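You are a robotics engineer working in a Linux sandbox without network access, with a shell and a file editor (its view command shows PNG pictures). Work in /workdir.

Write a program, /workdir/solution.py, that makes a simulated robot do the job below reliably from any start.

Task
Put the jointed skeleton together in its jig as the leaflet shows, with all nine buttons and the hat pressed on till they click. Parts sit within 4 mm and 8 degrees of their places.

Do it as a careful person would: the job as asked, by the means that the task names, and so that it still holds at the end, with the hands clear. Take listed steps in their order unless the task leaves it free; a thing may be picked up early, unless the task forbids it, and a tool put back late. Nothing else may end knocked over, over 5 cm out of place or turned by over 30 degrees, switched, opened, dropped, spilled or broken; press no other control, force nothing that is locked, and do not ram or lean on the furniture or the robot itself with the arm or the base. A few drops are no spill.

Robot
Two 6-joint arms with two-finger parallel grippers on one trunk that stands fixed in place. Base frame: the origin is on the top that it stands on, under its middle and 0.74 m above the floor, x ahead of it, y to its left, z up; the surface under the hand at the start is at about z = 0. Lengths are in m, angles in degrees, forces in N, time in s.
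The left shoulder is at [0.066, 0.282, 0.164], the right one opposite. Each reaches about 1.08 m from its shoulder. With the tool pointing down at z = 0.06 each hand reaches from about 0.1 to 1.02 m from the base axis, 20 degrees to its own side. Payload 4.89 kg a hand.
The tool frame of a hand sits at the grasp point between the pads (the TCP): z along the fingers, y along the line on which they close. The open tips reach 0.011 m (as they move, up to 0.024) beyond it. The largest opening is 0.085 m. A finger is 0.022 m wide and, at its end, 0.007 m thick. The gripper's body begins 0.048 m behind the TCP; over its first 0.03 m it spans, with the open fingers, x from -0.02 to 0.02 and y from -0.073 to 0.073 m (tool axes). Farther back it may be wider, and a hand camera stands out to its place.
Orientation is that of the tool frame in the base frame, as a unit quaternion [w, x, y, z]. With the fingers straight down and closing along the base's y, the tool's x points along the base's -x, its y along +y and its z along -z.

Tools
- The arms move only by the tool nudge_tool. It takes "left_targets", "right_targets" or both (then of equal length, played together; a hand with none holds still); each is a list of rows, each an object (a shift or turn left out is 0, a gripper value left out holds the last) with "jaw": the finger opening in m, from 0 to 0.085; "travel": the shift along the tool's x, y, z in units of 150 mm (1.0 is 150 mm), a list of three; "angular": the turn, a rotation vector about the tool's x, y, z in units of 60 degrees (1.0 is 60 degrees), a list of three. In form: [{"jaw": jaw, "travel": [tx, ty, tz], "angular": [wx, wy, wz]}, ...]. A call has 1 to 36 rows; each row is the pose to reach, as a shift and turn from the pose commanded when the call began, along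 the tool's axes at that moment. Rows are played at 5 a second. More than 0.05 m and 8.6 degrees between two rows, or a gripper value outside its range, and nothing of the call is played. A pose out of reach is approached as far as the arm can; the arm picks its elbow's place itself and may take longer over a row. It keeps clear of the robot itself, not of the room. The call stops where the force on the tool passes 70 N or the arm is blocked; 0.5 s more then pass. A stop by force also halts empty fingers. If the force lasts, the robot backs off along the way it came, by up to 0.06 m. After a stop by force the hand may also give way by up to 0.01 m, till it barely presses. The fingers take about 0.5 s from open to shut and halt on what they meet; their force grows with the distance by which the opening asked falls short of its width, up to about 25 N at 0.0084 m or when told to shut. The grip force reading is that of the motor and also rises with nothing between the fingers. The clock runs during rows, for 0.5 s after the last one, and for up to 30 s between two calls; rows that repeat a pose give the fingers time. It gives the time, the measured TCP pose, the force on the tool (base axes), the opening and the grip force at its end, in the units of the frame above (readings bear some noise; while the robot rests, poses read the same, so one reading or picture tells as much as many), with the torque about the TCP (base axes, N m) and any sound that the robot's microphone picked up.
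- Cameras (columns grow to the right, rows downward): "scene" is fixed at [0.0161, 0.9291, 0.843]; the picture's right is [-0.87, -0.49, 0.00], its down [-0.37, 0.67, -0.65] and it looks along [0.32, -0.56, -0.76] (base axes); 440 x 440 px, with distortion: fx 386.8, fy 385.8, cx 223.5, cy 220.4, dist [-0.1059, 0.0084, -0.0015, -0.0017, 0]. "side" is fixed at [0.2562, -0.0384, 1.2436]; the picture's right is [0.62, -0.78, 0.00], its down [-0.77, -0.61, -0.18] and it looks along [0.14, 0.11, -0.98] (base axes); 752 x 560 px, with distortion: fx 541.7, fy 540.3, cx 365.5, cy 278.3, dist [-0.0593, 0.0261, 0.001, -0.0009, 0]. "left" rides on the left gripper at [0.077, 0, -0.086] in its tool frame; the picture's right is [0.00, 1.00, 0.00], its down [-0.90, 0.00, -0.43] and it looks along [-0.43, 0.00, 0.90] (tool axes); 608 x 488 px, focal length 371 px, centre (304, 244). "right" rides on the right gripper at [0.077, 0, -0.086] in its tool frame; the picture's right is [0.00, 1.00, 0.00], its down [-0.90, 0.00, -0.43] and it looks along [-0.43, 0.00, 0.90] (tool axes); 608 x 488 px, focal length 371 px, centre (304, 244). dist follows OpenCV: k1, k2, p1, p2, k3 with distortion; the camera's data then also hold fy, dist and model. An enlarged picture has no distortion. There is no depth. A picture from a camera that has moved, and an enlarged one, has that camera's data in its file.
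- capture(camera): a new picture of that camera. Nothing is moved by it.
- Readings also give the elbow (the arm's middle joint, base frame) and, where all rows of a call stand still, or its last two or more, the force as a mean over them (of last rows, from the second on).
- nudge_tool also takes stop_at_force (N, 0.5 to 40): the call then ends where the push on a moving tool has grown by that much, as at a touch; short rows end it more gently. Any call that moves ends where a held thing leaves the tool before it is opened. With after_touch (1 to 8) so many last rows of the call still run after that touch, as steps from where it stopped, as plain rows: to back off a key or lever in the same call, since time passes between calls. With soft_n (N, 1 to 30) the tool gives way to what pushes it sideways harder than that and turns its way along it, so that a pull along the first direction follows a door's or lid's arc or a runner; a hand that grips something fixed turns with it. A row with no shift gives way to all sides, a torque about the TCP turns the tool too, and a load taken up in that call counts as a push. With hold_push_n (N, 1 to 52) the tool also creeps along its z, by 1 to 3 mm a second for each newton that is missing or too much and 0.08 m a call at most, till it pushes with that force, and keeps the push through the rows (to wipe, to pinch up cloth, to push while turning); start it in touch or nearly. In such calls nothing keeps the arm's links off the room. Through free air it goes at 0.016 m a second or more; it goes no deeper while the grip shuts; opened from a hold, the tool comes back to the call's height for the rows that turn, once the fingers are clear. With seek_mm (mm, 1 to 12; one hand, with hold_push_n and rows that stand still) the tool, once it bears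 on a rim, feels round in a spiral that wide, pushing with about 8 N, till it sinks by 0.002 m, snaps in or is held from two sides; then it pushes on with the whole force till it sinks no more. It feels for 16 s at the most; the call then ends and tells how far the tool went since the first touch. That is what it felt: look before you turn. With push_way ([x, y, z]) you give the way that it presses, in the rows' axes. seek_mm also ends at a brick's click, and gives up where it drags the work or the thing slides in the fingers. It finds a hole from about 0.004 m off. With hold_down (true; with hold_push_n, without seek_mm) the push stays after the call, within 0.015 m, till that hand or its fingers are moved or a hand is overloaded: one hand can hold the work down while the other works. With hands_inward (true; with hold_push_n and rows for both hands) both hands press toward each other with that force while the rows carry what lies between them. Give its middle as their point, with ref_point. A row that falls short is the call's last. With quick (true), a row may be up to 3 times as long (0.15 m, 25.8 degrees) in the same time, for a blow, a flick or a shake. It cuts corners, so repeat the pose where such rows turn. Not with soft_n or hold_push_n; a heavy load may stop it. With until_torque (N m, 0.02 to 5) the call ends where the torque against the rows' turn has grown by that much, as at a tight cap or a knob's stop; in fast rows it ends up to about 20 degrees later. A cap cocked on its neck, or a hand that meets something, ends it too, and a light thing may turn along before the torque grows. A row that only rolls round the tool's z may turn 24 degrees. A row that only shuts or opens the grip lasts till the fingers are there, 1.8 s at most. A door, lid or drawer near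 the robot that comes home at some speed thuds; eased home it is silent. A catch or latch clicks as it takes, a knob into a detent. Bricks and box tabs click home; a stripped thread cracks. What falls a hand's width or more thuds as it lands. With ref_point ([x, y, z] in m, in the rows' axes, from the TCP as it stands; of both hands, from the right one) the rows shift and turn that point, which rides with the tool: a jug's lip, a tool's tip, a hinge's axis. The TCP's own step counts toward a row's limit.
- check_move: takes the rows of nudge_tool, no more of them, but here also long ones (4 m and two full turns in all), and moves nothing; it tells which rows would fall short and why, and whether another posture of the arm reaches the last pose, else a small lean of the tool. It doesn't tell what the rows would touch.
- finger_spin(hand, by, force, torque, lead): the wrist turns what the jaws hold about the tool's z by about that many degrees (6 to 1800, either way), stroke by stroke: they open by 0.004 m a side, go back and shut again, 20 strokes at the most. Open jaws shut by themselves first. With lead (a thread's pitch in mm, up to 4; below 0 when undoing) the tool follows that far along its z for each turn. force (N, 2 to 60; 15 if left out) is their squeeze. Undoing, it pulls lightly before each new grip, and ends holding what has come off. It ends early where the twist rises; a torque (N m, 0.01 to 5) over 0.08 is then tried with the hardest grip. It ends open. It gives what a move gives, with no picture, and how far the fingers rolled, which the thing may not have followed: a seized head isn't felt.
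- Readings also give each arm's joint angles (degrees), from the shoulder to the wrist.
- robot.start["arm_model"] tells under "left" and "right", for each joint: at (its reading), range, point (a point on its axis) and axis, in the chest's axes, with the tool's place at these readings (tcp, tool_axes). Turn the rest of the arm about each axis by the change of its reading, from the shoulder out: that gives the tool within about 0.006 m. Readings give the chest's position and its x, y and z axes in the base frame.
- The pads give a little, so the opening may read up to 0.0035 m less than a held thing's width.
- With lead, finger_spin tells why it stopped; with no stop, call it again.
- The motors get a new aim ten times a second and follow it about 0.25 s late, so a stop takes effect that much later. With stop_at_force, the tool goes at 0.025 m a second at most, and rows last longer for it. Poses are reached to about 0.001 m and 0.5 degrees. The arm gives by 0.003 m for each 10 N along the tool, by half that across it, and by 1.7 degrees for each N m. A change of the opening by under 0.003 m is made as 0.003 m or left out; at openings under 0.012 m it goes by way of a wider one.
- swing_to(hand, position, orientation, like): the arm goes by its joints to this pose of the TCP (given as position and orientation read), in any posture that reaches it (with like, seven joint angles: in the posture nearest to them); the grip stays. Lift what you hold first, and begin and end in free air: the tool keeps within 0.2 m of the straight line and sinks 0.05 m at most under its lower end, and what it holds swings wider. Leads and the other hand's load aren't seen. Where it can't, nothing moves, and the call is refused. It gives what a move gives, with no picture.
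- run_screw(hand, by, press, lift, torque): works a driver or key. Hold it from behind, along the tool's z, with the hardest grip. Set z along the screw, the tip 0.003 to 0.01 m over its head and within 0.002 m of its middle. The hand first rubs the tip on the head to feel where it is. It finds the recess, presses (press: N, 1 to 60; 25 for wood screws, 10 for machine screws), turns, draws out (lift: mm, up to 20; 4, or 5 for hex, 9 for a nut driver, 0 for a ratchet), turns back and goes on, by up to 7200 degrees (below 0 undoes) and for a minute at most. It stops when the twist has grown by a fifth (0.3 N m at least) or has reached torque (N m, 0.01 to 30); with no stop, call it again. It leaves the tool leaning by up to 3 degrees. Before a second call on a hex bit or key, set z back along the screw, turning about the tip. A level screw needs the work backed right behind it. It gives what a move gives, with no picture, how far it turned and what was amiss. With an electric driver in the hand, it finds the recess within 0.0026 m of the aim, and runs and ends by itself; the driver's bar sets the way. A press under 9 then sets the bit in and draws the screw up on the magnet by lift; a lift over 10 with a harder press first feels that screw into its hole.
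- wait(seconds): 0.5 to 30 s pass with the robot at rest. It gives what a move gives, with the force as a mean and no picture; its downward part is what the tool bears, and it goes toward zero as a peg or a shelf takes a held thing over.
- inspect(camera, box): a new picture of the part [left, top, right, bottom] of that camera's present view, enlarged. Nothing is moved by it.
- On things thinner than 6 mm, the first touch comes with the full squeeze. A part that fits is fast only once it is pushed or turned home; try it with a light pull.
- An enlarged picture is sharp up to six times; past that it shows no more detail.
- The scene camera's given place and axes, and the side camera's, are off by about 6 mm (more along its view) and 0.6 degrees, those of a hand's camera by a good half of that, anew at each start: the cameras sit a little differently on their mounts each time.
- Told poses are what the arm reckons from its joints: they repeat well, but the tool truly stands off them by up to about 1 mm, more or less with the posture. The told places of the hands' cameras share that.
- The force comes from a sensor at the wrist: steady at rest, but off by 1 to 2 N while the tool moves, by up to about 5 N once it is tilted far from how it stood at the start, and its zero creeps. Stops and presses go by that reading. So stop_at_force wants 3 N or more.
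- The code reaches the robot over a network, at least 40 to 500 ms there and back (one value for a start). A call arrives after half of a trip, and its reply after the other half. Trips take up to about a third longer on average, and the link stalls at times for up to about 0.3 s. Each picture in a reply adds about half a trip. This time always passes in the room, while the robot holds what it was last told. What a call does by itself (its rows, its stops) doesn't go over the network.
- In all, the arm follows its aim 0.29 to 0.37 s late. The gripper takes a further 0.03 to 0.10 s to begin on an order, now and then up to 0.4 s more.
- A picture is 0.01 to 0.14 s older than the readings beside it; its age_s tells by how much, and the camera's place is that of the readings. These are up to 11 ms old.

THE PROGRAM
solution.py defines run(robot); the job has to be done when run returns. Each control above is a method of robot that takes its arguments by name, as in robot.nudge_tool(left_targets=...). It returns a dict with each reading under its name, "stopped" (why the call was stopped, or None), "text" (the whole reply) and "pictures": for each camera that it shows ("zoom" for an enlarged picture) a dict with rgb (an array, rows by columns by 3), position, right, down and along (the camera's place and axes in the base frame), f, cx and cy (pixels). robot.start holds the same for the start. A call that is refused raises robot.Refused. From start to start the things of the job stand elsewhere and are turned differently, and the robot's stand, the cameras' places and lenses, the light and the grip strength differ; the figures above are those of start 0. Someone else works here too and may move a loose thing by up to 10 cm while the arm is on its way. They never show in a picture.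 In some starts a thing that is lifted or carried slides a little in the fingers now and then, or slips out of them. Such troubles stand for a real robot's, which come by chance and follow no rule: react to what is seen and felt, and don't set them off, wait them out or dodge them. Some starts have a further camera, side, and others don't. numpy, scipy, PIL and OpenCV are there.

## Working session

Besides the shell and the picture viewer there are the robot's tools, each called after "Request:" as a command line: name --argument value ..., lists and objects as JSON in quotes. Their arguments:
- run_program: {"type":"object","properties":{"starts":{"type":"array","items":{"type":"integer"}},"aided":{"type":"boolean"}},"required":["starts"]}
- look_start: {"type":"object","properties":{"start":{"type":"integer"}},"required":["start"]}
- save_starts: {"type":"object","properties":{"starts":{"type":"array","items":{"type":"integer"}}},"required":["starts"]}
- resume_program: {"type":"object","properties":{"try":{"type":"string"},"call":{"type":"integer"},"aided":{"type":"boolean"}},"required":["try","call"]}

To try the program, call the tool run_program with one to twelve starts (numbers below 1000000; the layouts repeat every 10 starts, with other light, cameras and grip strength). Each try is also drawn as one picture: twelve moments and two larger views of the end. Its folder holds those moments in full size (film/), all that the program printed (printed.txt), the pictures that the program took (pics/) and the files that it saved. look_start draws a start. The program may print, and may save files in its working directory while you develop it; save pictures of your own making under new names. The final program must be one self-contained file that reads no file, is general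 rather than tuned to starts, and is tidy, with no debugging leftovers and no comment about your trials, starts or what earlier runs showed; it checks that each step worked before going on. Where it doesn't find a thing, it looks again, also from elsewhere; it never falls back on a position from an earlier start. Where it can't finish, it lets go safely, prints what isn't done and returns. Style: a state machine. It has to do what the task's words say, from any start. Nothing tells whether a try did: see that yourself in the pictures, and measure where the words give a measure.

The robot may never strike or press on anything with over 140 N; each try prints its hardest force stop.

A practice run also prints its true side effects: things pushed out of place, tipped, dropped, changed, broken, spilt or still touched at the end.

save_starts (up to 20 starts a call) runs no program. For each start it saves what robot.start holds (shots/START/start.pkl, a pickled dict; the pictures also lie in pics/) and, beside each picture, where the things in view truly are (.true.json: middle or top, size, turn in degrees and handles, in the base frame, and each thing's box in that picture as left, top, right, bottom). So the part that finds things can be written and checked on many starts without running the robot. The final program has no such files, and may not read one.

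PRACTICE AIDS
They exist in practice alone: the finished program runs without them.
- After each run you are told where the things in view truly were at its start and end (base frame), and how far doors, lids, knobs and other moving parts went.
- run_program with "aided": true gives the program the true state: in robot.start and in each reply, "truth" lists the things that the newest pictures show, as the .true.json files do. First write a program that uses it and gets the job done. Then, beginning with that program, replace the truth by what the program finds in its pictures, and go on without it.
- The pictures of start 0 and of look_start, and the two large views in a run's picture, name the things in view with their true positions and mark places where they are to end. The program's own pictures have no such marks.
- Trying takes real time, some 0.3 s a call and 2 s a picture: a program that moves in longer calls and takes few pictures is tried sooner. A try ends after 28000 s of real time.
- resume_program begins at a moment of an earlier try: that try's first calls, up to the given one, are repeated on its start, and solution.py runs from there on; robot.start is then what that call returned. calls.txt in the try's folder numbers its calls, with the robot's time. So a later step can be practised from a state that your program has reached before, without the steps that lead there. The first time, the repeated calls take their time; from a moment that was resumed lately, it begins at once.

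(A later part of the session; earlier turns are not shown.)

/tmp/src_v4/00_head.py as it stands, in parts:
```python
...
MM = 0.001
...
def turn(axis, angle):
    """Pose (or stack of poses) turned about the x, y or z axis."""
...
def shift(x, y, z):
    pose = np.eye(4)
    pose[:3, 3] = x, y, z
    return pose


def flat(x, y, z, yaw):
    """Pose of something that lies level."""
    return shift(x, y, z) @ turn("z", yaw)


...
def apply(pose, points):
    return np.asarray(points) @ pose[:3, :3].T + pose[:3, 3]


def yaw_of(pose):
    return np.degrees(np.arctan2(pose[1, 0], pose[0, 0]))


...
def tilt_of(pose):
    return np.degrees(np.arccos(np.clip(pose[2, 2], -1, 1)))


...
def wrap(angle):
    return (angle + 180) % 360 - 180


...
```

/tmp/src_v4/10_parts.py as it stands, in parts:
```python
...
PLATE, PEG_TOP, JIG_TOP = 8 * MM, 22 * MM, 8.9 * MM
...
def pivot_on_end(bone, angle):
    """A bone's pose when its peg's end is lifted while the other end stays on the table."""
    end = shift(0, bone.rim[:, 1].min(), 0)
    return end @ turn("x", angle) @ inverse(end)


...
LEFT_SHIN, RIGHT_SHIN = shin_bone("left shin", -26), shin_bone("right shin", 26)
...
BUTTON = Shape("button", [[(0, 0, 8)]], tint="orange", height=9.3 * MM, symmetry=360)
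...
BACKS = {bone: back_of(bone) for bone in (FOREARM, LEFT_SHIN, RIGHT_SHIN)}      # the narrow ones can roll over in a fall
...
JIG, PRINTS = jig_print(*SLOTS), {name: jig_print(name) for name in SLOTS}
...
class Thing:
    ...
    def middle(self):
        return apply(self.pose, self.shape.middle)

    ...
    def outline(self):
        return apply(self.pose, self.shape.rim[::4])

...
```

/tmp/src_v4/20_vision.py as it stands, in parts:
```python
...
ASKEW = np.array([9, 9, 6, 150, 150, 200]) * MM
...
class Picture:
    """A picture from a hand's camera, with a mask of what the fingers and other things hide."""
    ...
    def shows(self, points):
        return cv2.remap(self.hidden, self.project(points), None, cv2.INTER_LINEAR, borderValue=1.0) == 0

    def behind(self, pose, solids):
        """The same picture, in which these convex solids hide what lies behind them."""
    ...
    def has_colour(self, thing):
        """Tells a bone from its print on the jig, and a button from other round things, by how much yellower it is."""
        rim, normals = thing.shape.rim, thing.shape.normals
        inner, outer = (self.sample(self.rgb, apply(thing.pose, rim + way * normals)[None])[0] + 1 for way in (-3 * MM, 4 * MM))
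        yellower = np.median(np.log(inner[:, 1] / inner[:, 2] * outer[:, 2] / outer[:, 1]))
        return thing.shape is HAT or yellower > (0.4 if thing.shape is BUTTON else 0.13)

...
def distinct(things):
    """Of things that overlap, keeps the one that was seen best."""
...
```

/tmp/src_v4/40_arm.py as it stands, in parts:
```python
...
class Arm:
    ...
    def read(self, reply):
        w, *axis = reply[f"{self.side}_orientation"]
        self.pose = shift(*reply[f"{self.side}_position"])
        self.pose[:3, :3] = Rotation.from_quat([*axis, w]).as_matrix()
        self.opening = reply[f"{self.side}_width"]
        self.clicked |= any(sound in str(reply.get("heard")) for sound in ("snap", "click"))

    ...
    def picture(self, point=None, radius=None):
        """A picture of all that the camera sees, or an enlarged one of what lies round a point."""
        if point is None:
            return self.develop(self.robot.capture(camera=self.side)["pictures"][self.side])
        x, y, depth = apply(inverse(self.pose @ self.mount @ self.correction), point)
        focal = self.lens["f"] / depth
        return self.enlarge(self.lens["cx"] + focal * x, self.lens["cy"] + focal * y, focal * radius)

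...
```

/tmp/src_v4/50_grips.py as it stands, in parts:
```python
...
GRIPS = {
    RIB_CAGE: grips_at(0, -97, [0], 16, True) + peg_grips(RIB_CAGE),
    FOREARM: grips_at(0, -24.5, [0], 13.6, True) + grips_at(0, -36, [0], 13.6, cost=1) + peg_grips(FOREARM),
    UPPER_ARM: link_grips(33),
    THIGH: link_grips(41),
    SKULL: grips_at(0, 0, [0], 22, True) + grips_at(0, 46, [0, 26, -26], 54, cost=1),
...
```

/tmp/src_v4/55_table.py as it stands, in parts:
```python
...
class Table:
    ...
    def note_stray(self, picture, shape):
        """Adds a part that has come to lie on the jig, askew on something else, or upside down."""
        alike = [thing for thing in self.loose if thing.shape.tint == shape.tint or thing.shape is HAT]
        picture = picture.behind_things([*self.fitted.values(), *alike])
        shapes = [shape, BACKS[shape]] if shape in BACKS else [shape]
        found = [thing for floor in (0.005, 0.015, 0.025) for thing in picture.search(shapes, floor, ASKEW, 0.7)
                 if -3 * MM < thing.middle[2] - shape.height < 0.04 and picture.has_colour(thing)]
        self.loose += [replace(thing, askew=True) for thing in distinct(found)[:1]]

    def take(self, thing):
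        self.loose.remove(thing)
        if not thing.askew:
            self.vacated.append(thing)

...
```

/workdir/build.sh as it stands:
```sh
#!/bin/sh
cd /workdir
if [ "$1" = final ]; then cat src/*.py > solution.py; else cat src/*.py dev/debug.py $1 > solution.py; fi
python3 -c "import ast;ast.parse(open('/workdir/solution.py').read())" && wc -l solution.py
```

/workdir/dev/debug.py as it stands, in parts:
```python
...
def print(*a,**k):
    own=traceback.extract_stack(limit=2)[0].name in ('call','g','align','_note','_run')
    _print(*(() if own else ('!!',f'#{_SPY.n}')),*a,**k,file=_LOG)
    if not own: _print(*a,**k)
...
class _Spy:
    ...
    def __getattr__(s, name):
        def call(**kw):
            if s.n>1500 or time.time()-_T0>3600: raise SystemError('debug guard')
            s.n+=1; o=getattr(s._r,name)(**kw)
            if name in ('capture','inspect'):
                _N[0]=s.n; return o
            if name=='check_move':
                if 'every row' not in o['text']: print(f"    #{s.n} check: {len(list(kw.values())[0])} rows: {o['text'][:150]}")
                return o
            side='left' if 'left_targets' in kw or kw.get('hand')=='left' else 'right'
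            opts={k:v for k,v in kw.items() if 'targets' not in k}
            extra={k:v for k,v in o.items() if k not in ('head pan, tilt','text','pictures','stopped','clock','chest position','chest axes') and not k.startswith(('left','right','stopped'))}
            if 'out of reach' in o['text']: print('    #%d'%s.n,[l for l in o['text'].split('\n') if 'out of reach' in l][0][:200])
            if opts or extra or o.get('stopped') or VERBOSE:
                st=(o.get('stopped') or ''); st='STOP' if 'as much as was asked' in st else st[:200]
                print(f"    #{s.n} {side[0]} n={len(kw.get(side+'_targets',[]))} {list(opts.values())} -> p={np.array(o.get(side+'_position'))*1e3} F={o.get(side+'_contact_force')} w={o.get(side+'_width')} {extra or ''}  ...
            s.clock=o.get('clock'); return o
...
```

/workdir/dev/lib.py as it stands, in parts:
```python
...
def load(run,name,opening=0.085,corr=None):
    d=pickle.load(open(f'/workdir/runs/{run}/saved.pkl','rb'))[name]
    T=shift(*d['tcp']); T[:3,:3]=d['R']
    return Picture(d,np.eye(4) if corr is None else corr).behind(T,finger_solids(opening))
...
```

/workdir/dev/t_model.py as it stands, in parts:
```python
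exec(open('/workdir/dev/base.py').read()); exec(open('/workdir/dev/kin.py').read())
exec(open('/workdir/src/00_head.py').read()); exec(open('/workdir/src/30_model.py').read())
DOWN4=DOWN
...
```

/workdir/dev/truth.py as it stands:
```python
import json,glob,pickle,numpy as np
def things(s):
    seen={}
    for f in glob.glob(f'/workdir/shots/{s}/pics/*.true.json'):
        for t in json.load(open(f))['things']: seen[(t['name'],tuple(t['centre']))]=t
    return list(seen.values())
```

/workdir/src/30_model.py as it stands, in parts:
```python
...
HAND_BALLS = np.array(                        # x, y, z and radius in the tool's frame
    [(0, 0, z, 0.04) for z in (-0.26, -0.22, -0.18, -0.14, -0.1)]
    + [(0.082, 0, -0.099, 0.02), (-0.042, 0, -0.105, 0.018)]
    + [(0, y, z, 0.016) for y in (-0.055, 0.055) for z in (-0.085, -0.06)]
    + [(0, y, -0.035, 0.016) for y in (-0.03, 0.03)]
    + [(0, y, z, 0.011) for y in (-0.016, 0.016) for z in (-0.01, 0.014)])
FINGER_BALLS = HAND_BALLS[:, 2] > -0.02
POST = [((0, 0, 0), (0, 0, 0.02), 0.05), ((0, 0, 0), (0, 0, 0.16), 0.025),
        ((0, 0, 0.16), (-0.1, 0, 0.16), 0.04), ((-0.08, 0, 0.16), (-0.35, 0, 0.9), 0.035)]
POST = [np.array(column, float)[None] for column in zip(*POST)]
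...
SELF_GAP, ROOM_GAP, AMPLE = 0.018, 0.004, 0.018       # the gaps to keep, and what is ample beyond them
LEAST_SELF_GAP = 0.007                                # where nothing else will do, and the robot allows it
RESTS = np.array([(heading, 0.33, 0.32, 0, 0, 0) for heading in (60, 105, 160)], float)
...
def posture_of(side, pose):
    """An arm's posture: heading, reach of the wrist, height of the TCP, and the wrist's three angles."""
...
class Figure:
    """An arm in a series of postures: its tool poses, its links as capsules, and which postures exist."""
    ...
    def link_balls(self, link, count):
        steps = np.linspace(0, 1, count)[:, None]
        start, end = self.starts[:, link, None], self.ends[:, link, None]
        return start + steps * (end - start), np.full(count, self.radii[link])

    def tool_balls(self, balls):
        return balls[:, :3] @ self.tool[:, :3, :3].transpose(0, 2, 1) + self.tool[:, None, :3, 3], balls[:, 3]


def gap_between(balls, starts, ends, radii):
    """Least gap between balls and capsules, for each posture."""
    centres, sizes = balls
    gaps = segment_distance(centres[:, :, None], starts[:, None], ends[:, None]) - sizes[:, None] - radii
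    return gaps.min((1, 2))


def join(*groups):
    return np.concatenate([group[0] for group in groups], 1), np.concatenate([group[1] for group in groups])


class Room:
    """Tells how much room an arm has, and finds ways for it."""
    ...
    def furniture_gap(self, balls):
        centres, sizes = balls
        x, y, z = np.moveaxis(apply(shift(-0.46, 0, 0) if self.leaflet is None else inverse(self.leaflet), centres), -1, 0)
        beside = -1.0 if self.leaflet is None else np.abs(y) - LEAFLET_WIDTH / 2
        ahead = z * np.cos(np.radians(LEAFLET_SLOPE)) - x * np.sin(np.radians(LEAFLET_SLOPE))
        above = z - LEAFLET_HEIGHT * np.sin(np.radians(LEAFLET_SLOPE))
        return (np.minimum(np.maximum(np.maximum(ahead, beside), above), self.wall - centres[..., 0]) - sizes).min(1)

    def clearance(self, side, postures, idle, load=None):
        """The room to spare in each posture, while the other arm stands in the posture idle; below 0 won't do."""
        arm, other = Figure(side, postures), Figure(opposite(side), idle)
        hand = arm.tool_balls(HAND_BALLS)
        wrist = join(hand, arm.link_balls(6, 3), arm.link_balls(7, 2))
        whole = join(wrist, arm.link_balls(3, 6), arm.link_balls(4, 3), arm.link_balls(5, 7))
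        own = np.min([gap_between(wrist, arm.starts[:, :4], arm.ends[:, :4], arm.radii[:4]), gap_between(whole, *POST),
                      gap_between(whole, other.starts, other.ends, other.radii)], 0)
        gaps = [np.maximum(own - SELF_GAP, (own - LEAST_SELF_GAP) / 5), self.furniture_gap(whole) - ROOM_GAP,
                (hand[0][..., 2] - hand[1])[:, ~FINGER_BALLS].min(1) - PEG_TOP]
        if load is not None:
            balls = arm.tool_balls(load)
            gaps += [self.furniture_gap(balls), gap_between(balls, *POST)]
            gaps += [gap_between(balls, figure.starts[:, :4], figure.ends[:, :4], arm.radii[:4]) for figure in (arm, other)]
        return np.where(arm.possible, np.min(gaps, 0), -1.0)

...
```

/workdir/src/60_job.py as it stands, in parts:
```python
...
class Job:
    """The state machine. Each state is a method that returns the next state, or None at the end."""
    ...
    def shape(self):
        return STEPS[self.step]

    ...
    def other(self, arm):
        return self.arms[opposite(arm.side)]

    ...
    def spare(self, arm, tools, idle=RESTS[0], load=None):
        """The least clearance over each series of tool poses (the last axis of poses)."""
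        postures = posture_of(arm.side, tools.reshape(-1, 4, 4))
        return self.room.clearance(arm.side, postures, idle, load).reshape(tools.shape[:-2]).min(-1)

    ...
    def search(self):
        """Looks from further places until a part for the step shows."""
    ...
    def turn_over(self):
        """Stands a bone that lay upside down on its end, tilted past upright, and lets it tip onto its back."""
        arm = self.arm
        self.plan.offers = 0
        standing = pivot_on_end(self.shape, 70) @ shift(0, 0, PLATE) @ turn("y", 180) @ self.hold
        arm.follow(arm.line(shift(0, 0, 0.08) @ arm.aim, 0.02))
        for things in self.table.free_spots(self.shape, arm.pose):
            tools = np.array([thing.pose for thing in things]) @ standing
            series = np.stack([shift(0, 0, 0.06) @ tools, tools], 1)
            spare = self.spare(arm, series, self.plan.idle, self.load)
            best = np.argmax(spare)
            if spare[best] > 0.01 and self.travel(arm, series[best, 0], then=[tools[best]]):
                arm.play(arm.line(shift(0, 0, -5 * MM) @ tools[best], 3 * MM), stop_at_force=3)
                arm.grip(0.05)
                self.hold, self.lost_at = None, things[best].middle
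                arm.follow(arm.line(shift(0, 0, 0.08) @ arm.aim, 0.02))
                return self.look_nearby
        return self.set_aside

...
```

```bash
cd /workdir; python3 - <<'EOF'
p='src/55_table.py'; s=open(p).read()
old=s[s.index("        found = [thing for floor in (0.005"):s.index("    def take(self")]
new='''        found = [thing for floor in (0.005, 0.015, 0.025) for thing in picture.search(shapes, floor, ASKEW, 0.7)]
        found = distinct([thing for thing in found if self.believable(picture, thing)])
        self.loose += [replace(thing, askew=True) for thing in found[:1]]

    def believable(self, picture, thing):
        """Tells a stray part from a print on the jig, and from other things of a like outline."""
        if not -3 * MM < thing.middle[2] - thing.shape.height < 0.04 or thing.upside_down and tilt_of(thing.pose) < 6:
            return False
        inside = apply(thing.pose, thing.shape.rim - 3 * MM * thing.shape.normals)
        off_print = picture.behind(self.jig, JIG.solids).shows(inside[None]).mean() > 0.4
        return picture.has_colour(thing) or thing.shape is not BUTTON and thing.trust > 0.9 and off_print

'''
s=s.replace(old,new)
open(p,'w').write(s)
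EOF
./build.sh /tmp/resume.py
```

```text
1558 solution.py
```

Request:
resume_program --try "022_start50" --call 166

```text
start 50: the program ran to its end; ended at 440 s after 95 calls; force stops 0; side effects: none; picture: runs/027_start50/film.png
truly, at the start (base frame, m): rib cage middle [0.269, 0.396, 0.011], turned -6.0 degrees; forearm bone middle [0.138, 0.618, 0.011], turned 120.0 degrees; shin bone middle [0.584, 0.629, 0.011], turned -100.0 degrees; forearm bone middle [0.328, -0.19, 0.011], turned 125.0 degrees; shin bone middle [0.445, -0.187, 0.011], turned -165.0 degrees; skull middle [0.105, -0.23, 0.007], turned -104.0 degrees; upper arm bone middle [0.34, 0.672, 0.004], turned 147.0 degrees; thigh bone middle [0.605, 0.53, 0.004], turned 122.0 degrees; upper arm bone middle [0.666, -0.343, 0.004], turned 1.0 degrees; thigh bone middle [0.639, -0.139, 0.004], turned -11.0 degrees; orange button middle [0.39, 0.371, 0.006], turned 164.0 degrees; orange button middle [0.427, 0.415, 0.006], turned 71.0 degrees; orange button middle [0.592, 0.46, 0.006], turned 11.0 degrees; orange button middle [0.449, 0.513, 0.006], turned -9.0 degrees; orange button middle [0.472, -0.414, 0.006], turned -11.0 degrees; orange button middle [0.272, -0.347, 0.006], turned -72.0 degrees
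truly, at the end (base frame, m): rib cage middle [0.346, 0.129, 0.02], turned 0.0 degrees; forearm bone middle [0.449, 0.093, 0.02], turned 14.0 degrees; shin bone middle [0.287, -0.046, 0.02], turned 6.0 degrees; forearm bone middle [0.245, 0.092, 0.02], turned -8.0 degrees; shin bone middle [0.445, -0.187, 0.011], turned -165.0 degrees; skull middle [0.105, -0.23, 0.007], turned -104.0 degrees; upper arm bone middle [0.34, 0.672, 0.004], turned 147.0 degrees; thigh bone middle [0.605, 0.53, 0.004], turned 122.0 degrees; upper arm bone middle [0.666, -0.343, 0.004], turned 1.0 degrees; thigh bone middle [0.639, -0.139, 0.004], turned -11.0 degrees; orange button middle [0.39, 0.371, 0.006], turned 164.0 degrees; orange button middle [0.427, 0.415, 0.006], turned 71.0 degrees; orange button middle [0.592, 0.46, 0.006], turned 11.0 degrees; orange button middle [0.449, 0.511, 0.006], turned -8.0 degrees; orange button middle [0.472, -0.414, 0.006], turned -11.0 degrees; orange button middle [0.571, -0.234, 0.006], turned 41.0 degrees
left shin: the part is no longer where it was
left shin: the part is no longer where it was
left shin: the part is no longer where it was
The skeleton is put together.
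```

```bash
cd /workdir; cut -c1-180 runs/027_start50/log.txt
```

```text
  #176 look_nearby -> choose
[327.4s @176 17s] left shin: left at (526.9,499.6,15.3 y-143.7 t13.9) offers=0 lean=0 w=14 idle=60.0 cost=8.8 ASKEW
    pic#179 approach/back of the left shin: d=[7.2  2.36 1.18] rot=[ 1.44 -0.89 -6.77] match=0.22 share=0.76
    pic#179 approach/back of the left shin: d=[-0.69  4.22  1.9 ] rot=[-5.89  8.43 -6.55] match=0.21 share=0.75
!! #179 left shin: the part is no longer where it was
  #179 recover -> look_nearby
  #188 look_nearby -> choose
[338.1s @188 32s] left shin: left at (507.1,478.6,23.2 y-161.1 t13.4) offers=3 lean=45 w=14 idle=60.0 cost=5.5 ASKEW
    pic#191 approach/back of the left shin: d=[-2.34  1.69  1.56] rot=[-2.65  0.04 -4.31] match=0.15 share=1.00
    pic#191 approach/back of the left shin: d=[-6.08  7.43  6.82] rot=[-2.57  1.29  6.85] match=0.24 share=1.00
!! #191 left shin: the part is no longer where it was
  #191 recover -> look_nearby
  #200 look_nearby -> choose
[349.6s @200 48s] left shin: left at (485.8,468.6,18.7 y-174.7 t11.6) offers=3 lean=45 w=14 idle=60.0 cost=6.3 ASKEW
    pic#203 approach/back of the left shin: d=[-1.87  0.77  1.31] rot=[-3.06 -0.02 -4.63] match=0.16 share=1.00
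    pic#203 approach/back of the left shin: d=[ 1.57 -0.95  8.27] rot=[-11.74  -1.71   0.53] match=0.25 share=1.00
!! #203 left shin: the part is no longer where it was
  #203 recover -> look_nearby
  #212 look_nearby -> choose
[369.3s @212 66s] left shin: right at (463.1,463.7,16.4 y171.7 t10.9) offers=3 lean=45 w=14 idle=60.0 cost=6.5 ASKEW
    pic#218 approach/back of the left shin: d=[-0.45  8.46  0.28] rot=[4.97 0.05 7.38] match=0.34 share=1.00
    pic#218 approach/back of the left shin: d=[ 1.85  6.98 -0.8 ] rot=[ 3.71 -0.29  6.76] match=0.89 share=1.00
    #222 r n=9 [6] -> p=[457.5 485.6  35.2] F=[0.7, -0.5, 0.4] w=0.0205  
       short -0.1 side [-0.42 -0.32]
    #229 r n=20 [3] -> p=[493.2 394.5  84.9] F=[-0.9, 1.1, -1.0] w=0.0135 {'the right forearm leant on something, up to 78 N': '', 'hardest press of base, trunk or arm so far': '77
    #230 r n=2 [] -> p=[493.3 394.4  85. ] F=[-0.7, 1.0, -0.6] w=0.0505 {'hardest press of base, trunk or arm so far': '77 N', 'stops so far': 1} 
    #231 r n=6 [] -> p=[493.2 394.5 164.9] F=[-1.4, 0.9, -1.6] w=0.0505 {'hardest press of base, trunk or arm so far': '77 N', 'stops so far': 1} 
  #231 turn_over -> look_nearby
    #233 r n=11 [] -> p=[442.  282.5 200. ] F=[0.5, 0.3, -0.7] w=0.0853 {'hardest press of base, trunk or arm so far': '77 N', 'stops so far': 1} 
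  #235 look_nearby -> choose
    #237 r n=20 [] -> p=[ 348.8 -243.   247.3] F=[0.1, -0.3, -0.5] w=0.0853 {'hardest press of base, trunk or arm so far': '77 N', 'stops so far': 1} 
    #238 r n=12 [] -> p=[ 340.5 -639.   320.4] F=[1.0, 0.0, -0.3] w=0.0853 {'hardest press of base, trunk or arm so far': '77 N', 'stops so far': 1} 
    #240 l n=12 [] -> p=[488.3 366.8  83.8] F=[0.2, 0.8, 0.4] w=0.0208 {'hardest press of base, trunk or arm so far': '77 N', 'stops so far': 1} 
[409.7s @235 91s] left shin: left at (481.5,338.8,0.1 y166.9 t0.0) offers=3 lean=0 w=14 idle=60.0 cost=1.7
    pic#241 approach/left shin: d=[ 0.59  0.14 -0.15] rot=[-0.    0.   -0.29] match=0.99 share=0.80
    pic#241 approach/left shin: d=[ 1.05  0.13 -1.23] rot=[ 0.13  0.69 -0.3 ] match=0.99 share=0.80
    #242 l n=4 [] -> p=[488.  366.3  35.1] F=[0.3, 1.1, 0.3] w=0.0208 {'hardest press of base, trunk or arm so far': '77 N', 'stops so far': 1} 
    #243 l n=2 [] -> p=[487.7 365.4  36.6] F=[0.1, 0.4, 0.3] w=0.0208 {'hardest press of base, trunk or arm so far': '77 N', 'stops so far': 1} 
    #244 l n=5 [6] -> p=[487.6 365.3  25.3] F=[0.8, 1.1, 1.1] w=0.0208 {'hardest press of base, trunk or arm so far': '77 N', 'stops so far': 1} 
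       short 0.0 side [-0.16  0.02]
    #245 l n=2 [] -> p=[487.6 365.4  25.2] F=[0.7, 0.3, 0.7] w=0.0135 {'hardest press of base, trunk or arm so far': '77 N', 'stops so far': 1} 
    #246 l n=5 [] -> p=[487.5 365.4  73.2] F=[0.8, -0.1, -0.4] w=0.0135 {'hardest press of base, trunk or arm so far': '77 N', 'stops so far': 1} 
    #248 l n=20 [] -> p=[331.5  -9.7  71.7] F=[0.5, 1.0, -0.1] w=0.0135 {'hardest press of base, trunk or arm so far': '77 N', 'stops so far': 1} 
    #249 l n=3 [] -> p=[296.  -38.8  71.4] F=[1.2, 1.0, 0.2] w=0.0135 {'hardest press of base, trunk or arm so far': '77 N', 'stops so far': 1} 
    pic#250 fit_or_askew/left shin: d=[-1.26 -0.29 -0.3 ] rot=[-0.06 -0.18 -0.19] match=0.99 share=0.29
    pic#250 fit_or_askew/left shin: d=[-0.97 -0.33 -0.72] rot=[-0.11  0.04 -0.17] match=0.99 share=0.29
    pic#250 sight/assembly: d=[-0.08 -0.04  0.13] rot=[-0.02  0.   -0.28] match=0.87 share=0.26
    #251 l n=3 [] -> p=[296.3 -37.8  42.9] F=[0.5, -0.1, 0.4] w=0.0135 {'hardest press of base, trunk or arm so far': '77 N', 'stops so far': 1} 
    #252 l n=2 [] -> p=[296.1 -38.8  43.9] F=[0.5, 0.5, 0.4] w=0.0135 {'hardest press of base, trunk or arm so far': '77 N', 'stops so far': 1} 
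    #253 l n=2 [] -> p=[296.4 -38.7  44.8] F=[0.6, 0.7, -0.1] w=0.0135 {'hardest press of base, trunk or arm so far': '77 N', 'stops so far': 1} 
    #254 l n=2 [] -> p=[296.3 -38.   45. ] F=[0.3, 0.6, -0.2] w=0.0135 {'hardest press of base, trunk or arm so far': '77 N', 'stops so far': 1} 
    #255 l n=7 [7] -> p=[296.3 -37.9  34. ] F=[0.7, 0.2, 1.1] w=0.0135 {'hardest press of base, trunk or arm so far': '77 N', 'stops so far': 1} STOP
       short 2.3 side [-0.49 -0.43]
    #256 l n=2 [] -> p=[296.3 -37.9  34. ] F=[0.6, 0.0, 0.6] w=0.0205 {'hardest press of base, trunk or arm so far': '77 N', 'stops so far': 1} 
    #257 l n=4 [] -> p=[295.6 -37.9  93.8] F=[0.5, 0.7, -0.4] w=0.0205 {'hardest press of base, trunk or arm so far': '77 N', 'stops so far': 1} 
    pic#258 check/assembly: d=[ 0.61 -0.3  -0.54] rot=[ 0.02 -0.03 -0.08] match=0.78 share=0.25
    pic#258 check/left shin: d=[-0.14  0.83 -0.81] rot=[-0.32  0.82  0.14] match=1.00 share=0.80
    pic#258 check/left shin: d=[-0.39  0.85  0.03] rot=[-0.    0.01  0.18] match=1.00 share=0.80
    #260 l n=20 [] -> p=[415.1 559.9 283.6] F=[0.9, -0.6, 0.4] w=0.0205 {'hardest press of base, trunk or arm so far': '77 N', 'stops so far': 1} 
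    #261 l n=5 [] -> p=[340.3 638.7 321. ] F=[1.6, 0.9, 0.2] w=0.0205 {'hardest press of base, trunk or arm so far': '77 N', 'stops so far': 1} 
!! #261 The skeleton is put together.
END clock 439.9 calls 261 pics 36 110s
```

```bash
cd /workdir; ls runs/027_start50 runs/027_start50/film; grep -n "^ *22[0-9]\|^ *23[01]" runs/027_start50/calls.txt | cut -c1-260; tail -5 runs/027_start50/calls.txt | cut -c1-200
```

```text
runs/027_start50:
calls.txt
film
film.png
log.pkl
log.txt
pics
printed.txt
solution.py

runs/027_start50/film:
00_312s.png
01_329s.png
02_329s.png
03_348s.png
04_369s.png
05_369s.png
06_391s.png
07_391s.png
08_412s.png
09_438s.png
10_438s.png
11_440s.png
220:220 372.1 s nudge_tool
221:221 373.2 s nudge_tool
222:222 375.6 s nudge_tool
223:223 376.9 s nudge_tool
224:224 378.4 s nudge_tool
225:225 380.1 s nudge_tool
226:226 380.2 s check_move
227:227 384.9 s nudge_tool
228:228 386.8 s nudge_tool
229:229 391.4 s nudge_tool
230:230 392.7 s nudge_tool
231:231 394.6 s nudge_tool
257 433.0 s nudge_tool
258 433.1 s capture
259 433.4 s check_move
260 438.2 s nudge_tool
261 439.9 s nudge_tool
```

View /workdir/runs/027_start50/film.png

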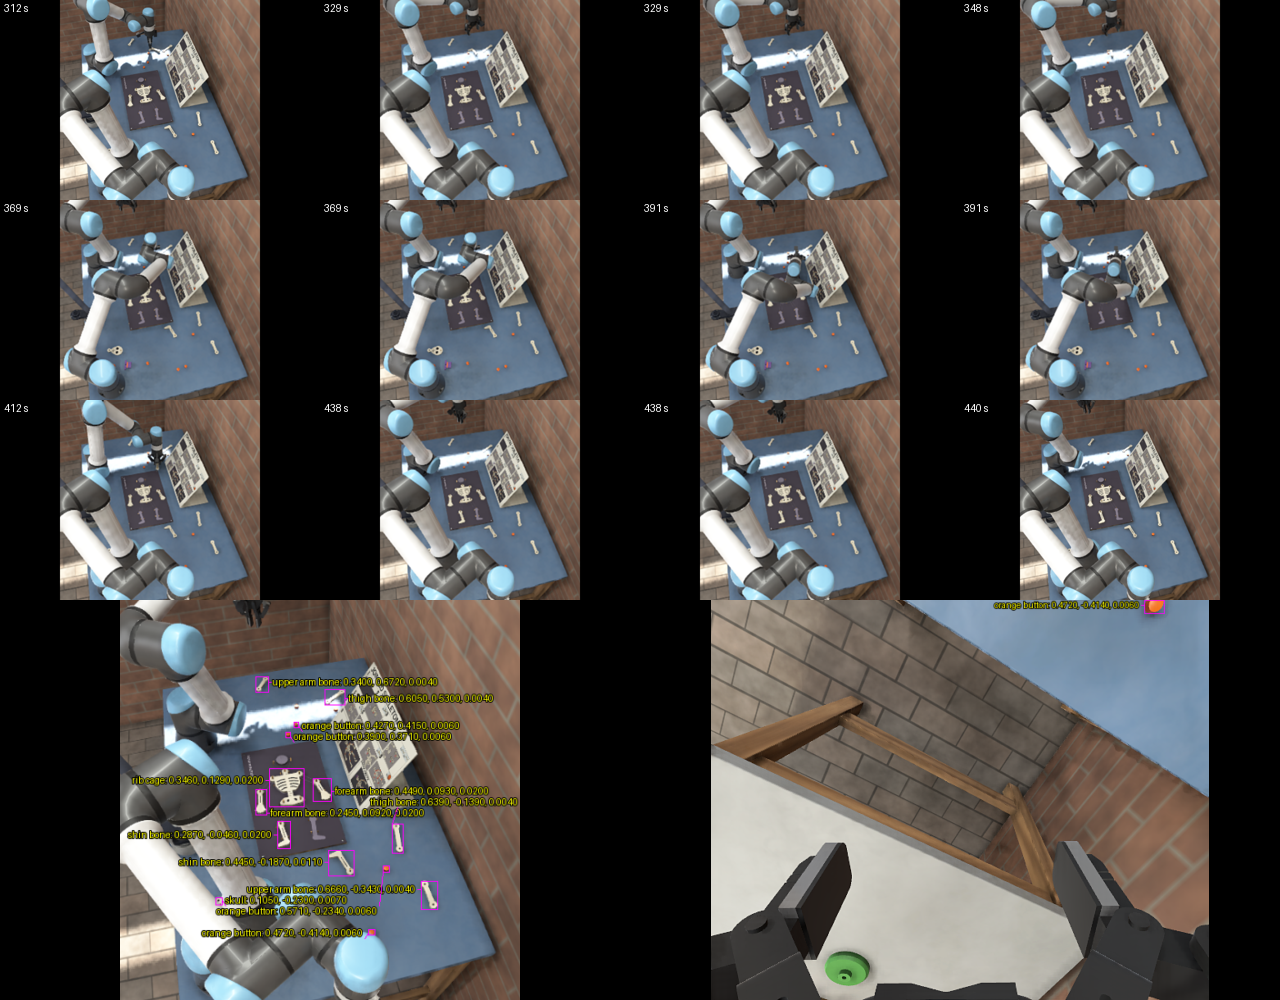

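```bash
cd /workdir; python3 -c "
import cv2,numpy as np
ims=[cv2.imread('runs/027_start50/film/'+f) for f in ('04_369s.png','06_391s.png')]; print(ims[0].shape)
cv2.imwrite('/tmp/g.png',np.hstack([cv2.resize(i[60:300,60:340],None,fx=2.3,fy=2.3,interpolation=cv2.INTER_CUBIC) for i in ims]))"; grep "#229" runs/027_start50/log.txt | cut -c100-500
cat > /tmp/a.py <<'EOF'
exec(open('/workdir/dev/lib.py').read())
L=pickle.load(open('/workdir/runs/027_start50/log.pkl','rb')); S=L['states'][212]
R=Room(); R.leaflet=S['leaflet']; R.wall=S['wall']; print(S['leaflet'][:3,3],yaw_of(S['leaflet']))
standing = pivot_on_end(LEFT_SHIN, 70) @ shift(0, 0, PLATE) @ turn("y", 180)
for g in GRIPS[BACKS[LEFT_SHIN]]:
    if not g.direct: continue
    for yaw in np.arange(0,360,5):
        T=flat(0,0,0,yaw)@standing@g.hold; T[:2,3]=(0.4932,0.3945)
        if abs(T[2,3]-0.085)>0.012 or abs(wrap(yaw-168))>12: continue
        P=posture_of('right',T[None]); F=Figure('right',P)
        print(yaw,T[2,3].round(3),P.round(2),[round(float(R.furniture_gap(F.link_balls(k,15))[0])*1e3) for k in range(3,9)],F.starts[0,5].round(3),F.ends[0,5].round(3),F.ends[0,6].round(3),F.ends[0,7].round(3))
EOF
python3 /tmp/a.py
```

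```text
(400, 640, 3)
 on something, up to 78 N': '', 'hardest press of base, trunk or arm so far': '77 N', 'stops so far': 1} stopped in row 17 (right hand): the arm was blocked (forearm on something outside); the commanded pose is now the measured one
[0.55210977 0.17938034 0.        ] -0.2613543653883706
```

View /tmp/g.png

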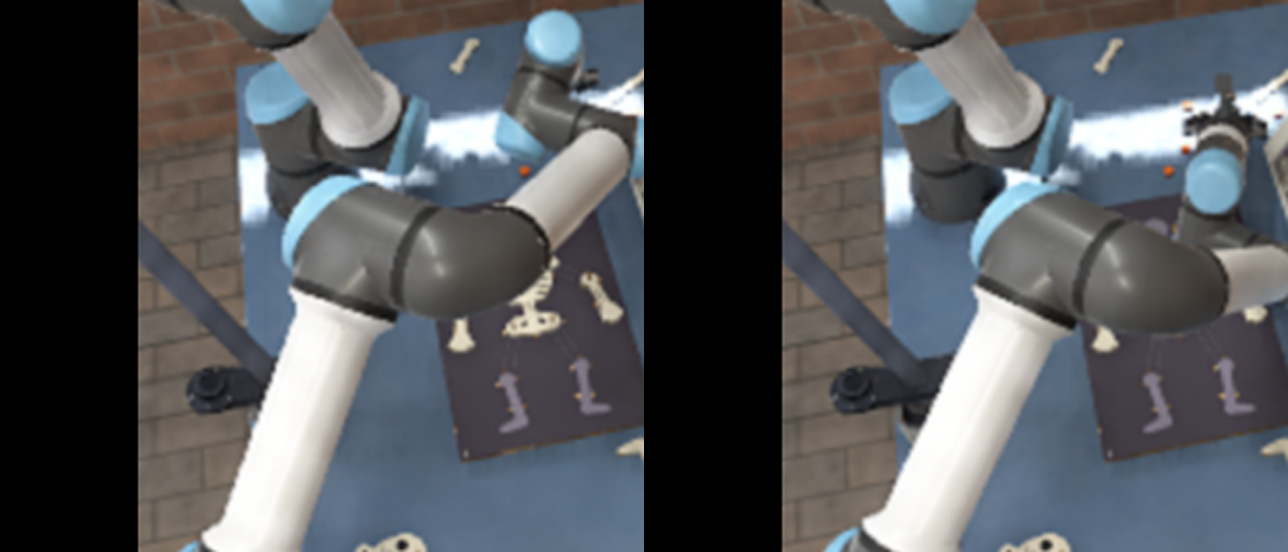

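```bash
cd /workdir; cat > /tmp/a.py <<'EOF'
exec(open('/workdir/dev/lib.py').read())
L=pickle.load(open('/workdir/runs/027_start50/log.pkl','rb')); S=L['states'][212]
R=Room(); R.leaflet=S['leaflet']; R.wall=S['wall']; print(S['leaflet'][:3,3],yaw_of(S['leaflet']))
standing = pivot_on_end(LEFT_SHIN, 70) @ shift(0, 0, PLATE) @ turn("y", 180)
for g in GRIPS[BACKS[LEFT_SHIN]]:
    if not g.direct: continue
    for yaw in (160,170,180):
        T=flat(0,0,0,yaw)@standing@g.hold; z=T[2,3]; T[:3,3]=(0.4932,0.3945,0.085)
        P=posture_of('right',T[None]); F=Figure('right',P)
        print(yaw,z.round(3),T[:3,2].round(2),P.round(2),[round(float(R.furniture_gap(F.link_balls(k,15))[0])*1e3) for k in range(3,9)],F.starts[0,5].round(3),F.ends[0,5].round(3),F.starts[0,6].round(3),F.ends[0,6].round(3),F.ends[0,7].round(3))
EOF
python3 /tmp/a.py; python3 -c "
import cv2,numpy as np
ims=[cv2.imread('/workdir/runs/027_start50/film/'+f) for f in ('06_391s.png',)]
cv2.imwrite('/tmp/g.png',np.hstack([cv2.resize(i[60:260,220:480],None,fx=3,fy=3,interpolation=cv2.INTER_CUBIC) for i in ims]))"
```

```text
[0.55210977 0.17938034 0.        ] -0.2613543653883706
160 0.05 [ 0.31  0.85 -0.42] [[-4.8570e+01  6.9000e-01  8.0000e-02 -6.3390e+01 -1.9340e+01  1.7058e+02]] [440, 347, 70, 45, 147, 58] [ 0.299 -0.138  0.374] [0.484 0.071 0.098] [0.499 0.058 0.098] [0.389 0.155 0.098] [0.418 0.188 0.187]
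170 0.05 [ 0.16  0.89 -0.42] [[-4.5800e+01  7.0000e-01  8.0000e-02 -6.0590e+01 -3.0630e+01  1.6398e+02]] [422, 333, 46, 22, 121, 48] [ 0.314 -0.149  0.37 ] [0.512 0.055 0.1  ] [0.526 0.041 0.1  ] [0.421 0.143 0.1  ] [0.455 0.179 0.187]
180 0.05 [ 0.    0.91 -0.42] [[-4.3460e+01  7.2000e-01  8.0000e-02 -5.5870e+01 -4.1130e+01  1.5597e+02]] [404, 318, 24, 0, 97, 39] [ 0.327 -0.157  0.365] [0.54  0.044 0.104] [0.554 0.03  0.104] [0.452 0.137 0.104] [0.493 0.175 0.187]
160 0.035 [ 0.31  0.85 -0.42] [[-4.8570e+01  6.9000e-01  8.0000e-02 -6.3390e+01 -1.9340e+01  1.7058e+02]] [440, 347, 70, 45, 147, 58] [ 0.299 -0.138  0.374] [0.484 0.071 0.098] [0.499 0.058 0.098] [0.389 0.155 0.098] [0.418 0.188 0.187]
170 0.035 [ 0.16  0.89 -0.42] [[-4.5800e+01  7.0000e-01  8.0000e-02 -6.0590e+01 -3.0630e+01  1.6398e+02]] [422, 333, 46, 22, 121, 48] [ 0.314 -0.149  0.37 ] [0.512 0.055 0.1  ] [0.526 0.041 0.1  ] [0.421 0.143 0.1  ] [0.455 0.179 0.187]
180 0.035 [ 0.    0.91 -0.42] [[-4.3460e+01  7.2000e-01  8.0000e-02 -5.5870e+01 -4.1130e+01  1.5597e+02]] [404, 318, 24, 0, 97, 39] [ 0.327 -0.157  0.365] [0.54  0.044 0.104] [0.554 0.03  0.104] [0.452 0.137 0.104] [0.493 0.175 0.187]
```

View /tmp/g.png

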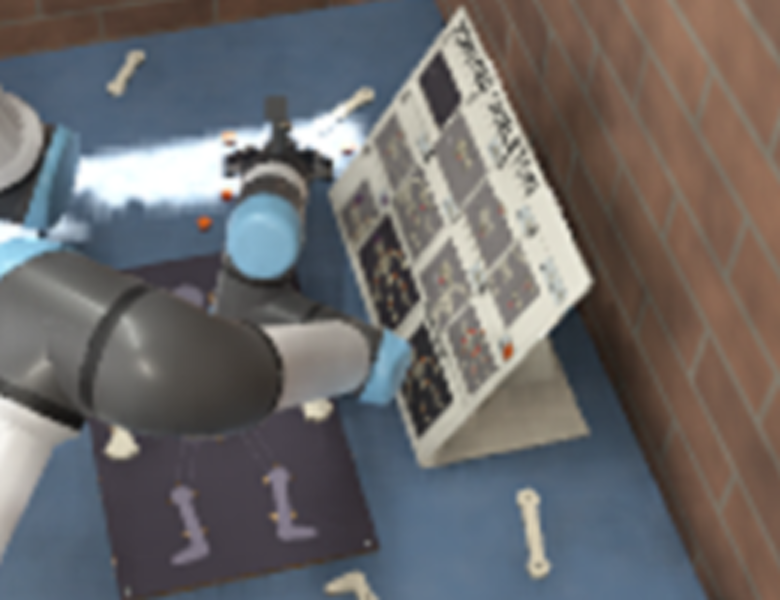

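```bash
cd /workdir; python3 - <<'EOF'
p='src/30_model.py'; s=open(p).read()
old=s[s.index("        hand = arm.tool_balls(HAND_BALLS)"):s.index("        if load is not None:")]
new='''        hand, cap = arm.tool_balls(HAND_BALLS), arm.link_balls(6, 3)
        wrist = join(hand, cap, arm.link_balls(7, 2))
        whole = join(wrist, arm.link_balls(3, 6), arm.link_balls(4, 3), arm.link_balls(5, 7))
        own = np.min([gap_between(wrist, arm.starts[:, :4], arm.ends[:, :4], arm.radii[:4]), gap_between(whole, *POST),
                      gap_between(whole, other.starts, other.ends, other.radii)], 0)
        gaps = [np.maximum(own - SELF_GAP, (own - LEAST_SELF_GAP) / 5),
                self.furniture_gap(whole) - ROOM_GAP, self.furniture_gap(cap) - CAP_GAP,
                (hand[0][..., 2] - hand[1])[:, ~FINGER_BALLS].min(1) - PEG_TOP,
                (cap[0][..., 2] - cap[1]).min(1) - JIG_TOP - PEG_TOP - CAP_GAP]
'''
s=s.replace(old,new)
s=s.replace("LEAST_SELF_GAP = 0.007 ","CAP_GAP = 0.025                                       # the forearm's end has corners that its capsule doesn't cover\nLEAST_SELF_GAP = 0.007 ")
open(p,'w').write(s)
p='src/60_job.py'; s=open(p).read()
s=s.replace("if spare[best] > 0.01 and self.travel","if spare[best] > 0.7 * AMPLE and self.travel")
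open(p,'w').write(s)
p='dev/debug.py'; s=open(p).read()
s=s.replace("not k.startswith(('left','right','stopped'))","not k.startswith(('left','right','stopped','hardest press','stops so far'))")
open(p,'w').write(s)
EOF
(timeout 550 python3 dev/t_plan.py known 2>&1 | grep -v "put together" | cut -c1-230)
python3 dev/mkresume.py 022_start50 1; grep "forearm:" runs/022_start50/log.txt | cut -c1-150
```

```text
    14s rows 1125 high 0.08 right forearm@[0.14 0.62]l l15 c11*; right knee button@[ 0.09 -0.32]l l15 c26*; hat@[ 0.16 -0.33]l l0 c10
    12s rows 1038 high 0.08 skull@[ 0.17 -0.1 ]r l0 c9*
    16s rows 1179 high 0.08 left shin@[0.22 0.47]l l30 c12*; right hip button@[ 0.18 -0.36]l l0 c11; left knee button@[0.66 0.3 ]l l30 c14*; right knee button@[ 0.15 -0.36]l l15 c26*
    11s rows 971 high 0.2 right forearm@[ 0.58 -0.16]l l0 c10; left shin@[0.24 0.56]l l15 c11*
    13s rows 1173 high 0.08 rib cage@[0.24 0.46]l l30 c11*; right upper arm@[ 0.28 -0.44]r l15 c11*; right knee button@[ 0.65 -0.15]r l15 c11*
    14s rows 1024 high 0.2 right knee button@[ 0.13 -0.31]r l30 c12*
    12s rows 1018 high 0.08 left knee button@[0.2  0.39]r l0 c10; right knee button@[0.68 0.37]l l30 c13*; hat@[ 0.17 -0.32]l l0 c11
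    12s rows 1030 high 0.08 left shin@[0.22 0.52]l l15 c10*; right knee button@[0.17 0.38]l l45 c20*
    11s rows 957 high 0.08 left shin@[0.67 0.35]l l15 c11*
    14s rows 1126 high 0.08 right forearm@[0.14 0.62]l l15 c11*; right knee button@[ 0.09 -0.32]l l15 c27*; hat@[ 0.16 -0.33]l l0 c10
    11s rows 1037 high 0.08 skull@[ 0.17 -0.1 ]r l0 c9*
    10s rows 974 high 0.2 right forearm@[ 0.58 -0.16]l l0 c9; left shin@[0.24 0.56]l l15 c11*
[77, 97, 117, 134, 153, 183]
[224.5s @97 441s] left forearm: right at (297.7,-209.8,0.1 y125.4 t0.0) offers=3 lean=0 w=14 idle=60.0 cost=0.4
    pic#102 approach/forearm: d=[ 0.23 -1.15 -0.3 ] rot=[-0.   -0.    0.05] match=0.94 share=0.82
    pic#102 approach/forearm: d=[ 0.58 -1.13 -1.02] rot=[-0.24  0.32  0.06] match=0.95 share=0.82
    pic#109 sight/forearm: d=[-0.75  0.02 -0.16] rot=[ 0.01 -0.03  0.11] match=1.00 share=0.30
    pic#109 sight/forearm: d=[-0.53  0.04 -0.5 ] rot=[0.05 0.15 0.11] match=1.00 share=0.30
    pic#117 check/forearm: d=[ 0.36  0.24 -1.08] rot=[-0.09  0.18 -0.15] match=0.97 share=0.80
    pic#117 check/forearm: d=[-0.14  0.22 -0.05] rot=[-0.   -0.01 -0.16] match=0.98 share=0.80
[255.7s @117 460s] right forearm: left at (105.3,599.0,0.2 y120.4 t0.0) offers=0 lean=15 w=14 idle=60.0 cost=11.0
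    pic#123 approach/forearm: d=[-1.08 -0.36 -0.82] rot=[ 0.01 -0.   -0.06] match=0.94 share=0.82
    pic#123 approach/forearm: d=[-0.8  -0.38 -1.41] rot=[-0.22  0.44 -0.14] match=0.95 share=0.83
[273.9s @134 471s] right forearm: left at (285.4,579.0,0.0 y75.4 t0.0) offers=3 lean=0 w=14 idle=60.0 cost=0.6
    pic#137 approach/forearm: d=[-1.57 -0.04 -0.21] rot=[-0.    0.   -0.36] match=0.96 share=0.80
    pic#137 approach/forearm: d=[-1.11 -0.06 -1.24] rot=[ 0.08  0.53 -0.37] match=0.97 share=0.80
    pic#145 sight/forearm: d=[-0.74 -0.18 -0.05] rot=[-0.06  0.12 -0.38] match=0.66 share=0.29
    pic#145 sight/forearm: d=[-0.56  1.44  1.42] rot=[-1.95  3.29 -3.08] match=0.69 share=0.31
    pic#153 check/forearm: d=[ 1.15  0.02 -1.52] rot=[ 0.2   0.58 -0.03] match=0.97 share=0.80
    pic#153 check/forearm: d=[ 0.46  0.04 -0.05] rot=[ 0.   -0.   -0.04] match=0.97 share=0.80
```

```bash
cd /workdir; python3 dev/mkresume.py 022_start50 97; cat >> /tmp/resume.py <<'EOF'
def _EXTRA(job):
    global STEPS
    STEPS={k:v for k,v in STEPS.items() if k in ('rib cage','left forearm','right forearm')}
    real=Picture.shows_back; Picture.shows_back=lambda s,t: True
    to=Job.turn_over
    def turn_over(self):
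        Picture.shows_back=real; return to(self)
    Job.turn_over=turn_over
    return job.choose
EOF
./build.sh /tmp/resume.py
```

```text
1565 solution.py
```

Request:
resume_program --try "022_start50" --call 97

```text
start 50: the program ran to its end; ended at 418 s after 152 calls; force stops 0; side effects: none; picture: runs/028_start50/film.png
truly, at the start (base frame, m): rib cage middle [0.269, 0.396, 0.011], turned -6.0 degrees; forearm bone middle [0.138, 0.618, 0.011], turned 120.0 degrees; shin bone middle [0.584, 0.629, 0.011], turned -100.0 degrees; forearm bone middle [0.328, -0.19, 0.011], turned 125.0 degrees; shin bone middle [0.445, -0.187, 0.011], turned -165.0 degrees; skull middle [0.105, -0.23, 0.007], turned -104.0 degrees; upper arm bone middle [0.34, 0.672, 0.004], turned 147.0 degrees; thigh bone middle [0.605, 0.53, 0.004], turned 122.0 degrees; upper arm bone middle [0.666, -0.343, 0.004], turned 1.0 degrees; thigh bone middle [0.639, -0.139, 0.004], turned -11.0 degrees; orange button middle [0.39, 0.371, 0.006], turned 164.0 degrees; orange button middle [0.427, 0.415, 0.006], turned 71.0 degrees; orange button middle [0.592, 0.46, 0.006], turned 11.0 degrees; orange button middle [0.449, 0.513, 0.006], turned -9.0 degrees; orange button middle [0.472, -0.414, 0.006], turned -11.0 degrees; orange button middle [0.272, -0.347, 0.006], turned -72.0 degrees
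truly, at the end (base frame, m): rib cage middle [0.345, 0.128, 0.02], turned 0.0 degrees; forearm bone middle [0.138, 0.618, 0.011], turned 120.0 degrees; shin bone middle [0.584, 0.629, 0.011], turned -100.0 degrees; forearm bone middle [0.229, -0.211, 0.011], turned 126.0 degrees; shin bone middle [0.445, -0.187, 0.011], turned -165.0 degrees; skull middle [0.105, -0.23, 0.007], turned -104.0 degrees; upper arm bone middle [0.34, 0.672, 0.004], turned 147.0 degrees; thigh bone middle [0.605, 0.53, 0.004], turned 122.0 degrees; upper arm bone middle [0.666, -0.343, 0.004], turned 1.0 degrees; thigh bone middle [0.639, -0.139, 0.004], turned -11.0 degrees; orange button middle [0.39, 0.371, 0.006], turned 164.0 degrees; orange button middle [0.427, 0.415, 0.006], turned 71.0 degrees; orange button middle [0.592, 0.46, 0.006], turned 11.0 degrees; orange button middle [0.449, 0.513, 0.006], turned -9.0 degrees; orange button middle [0.472, -0.414, 0.006], turned -11.0 degrees; orange button middle [0.272, -0.347, 0.006], turned -72.0 degrees
left forearm: the left arm fell short
left forearm: the left arm fell short
left forearm: the left arm fell short
left forearm: the left arm fell short
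left forearm: the left arm fell short
left forearm: the left arm fell short
left forearm: the left arm fell short
left forearm: the left arm fell short
left forearm: the left arm fell short
left forearm: the left arm fell short
left forearm: the left arm fell short
left forearm: the left arm fell short
left forearm: the left arm fell short
left forearm: the left arm fell short
left forearm: the left arm fell short
left forearm: the left arm fell short
left forearm: the left arm fell short
Not done: left forearm, right forearm.
```

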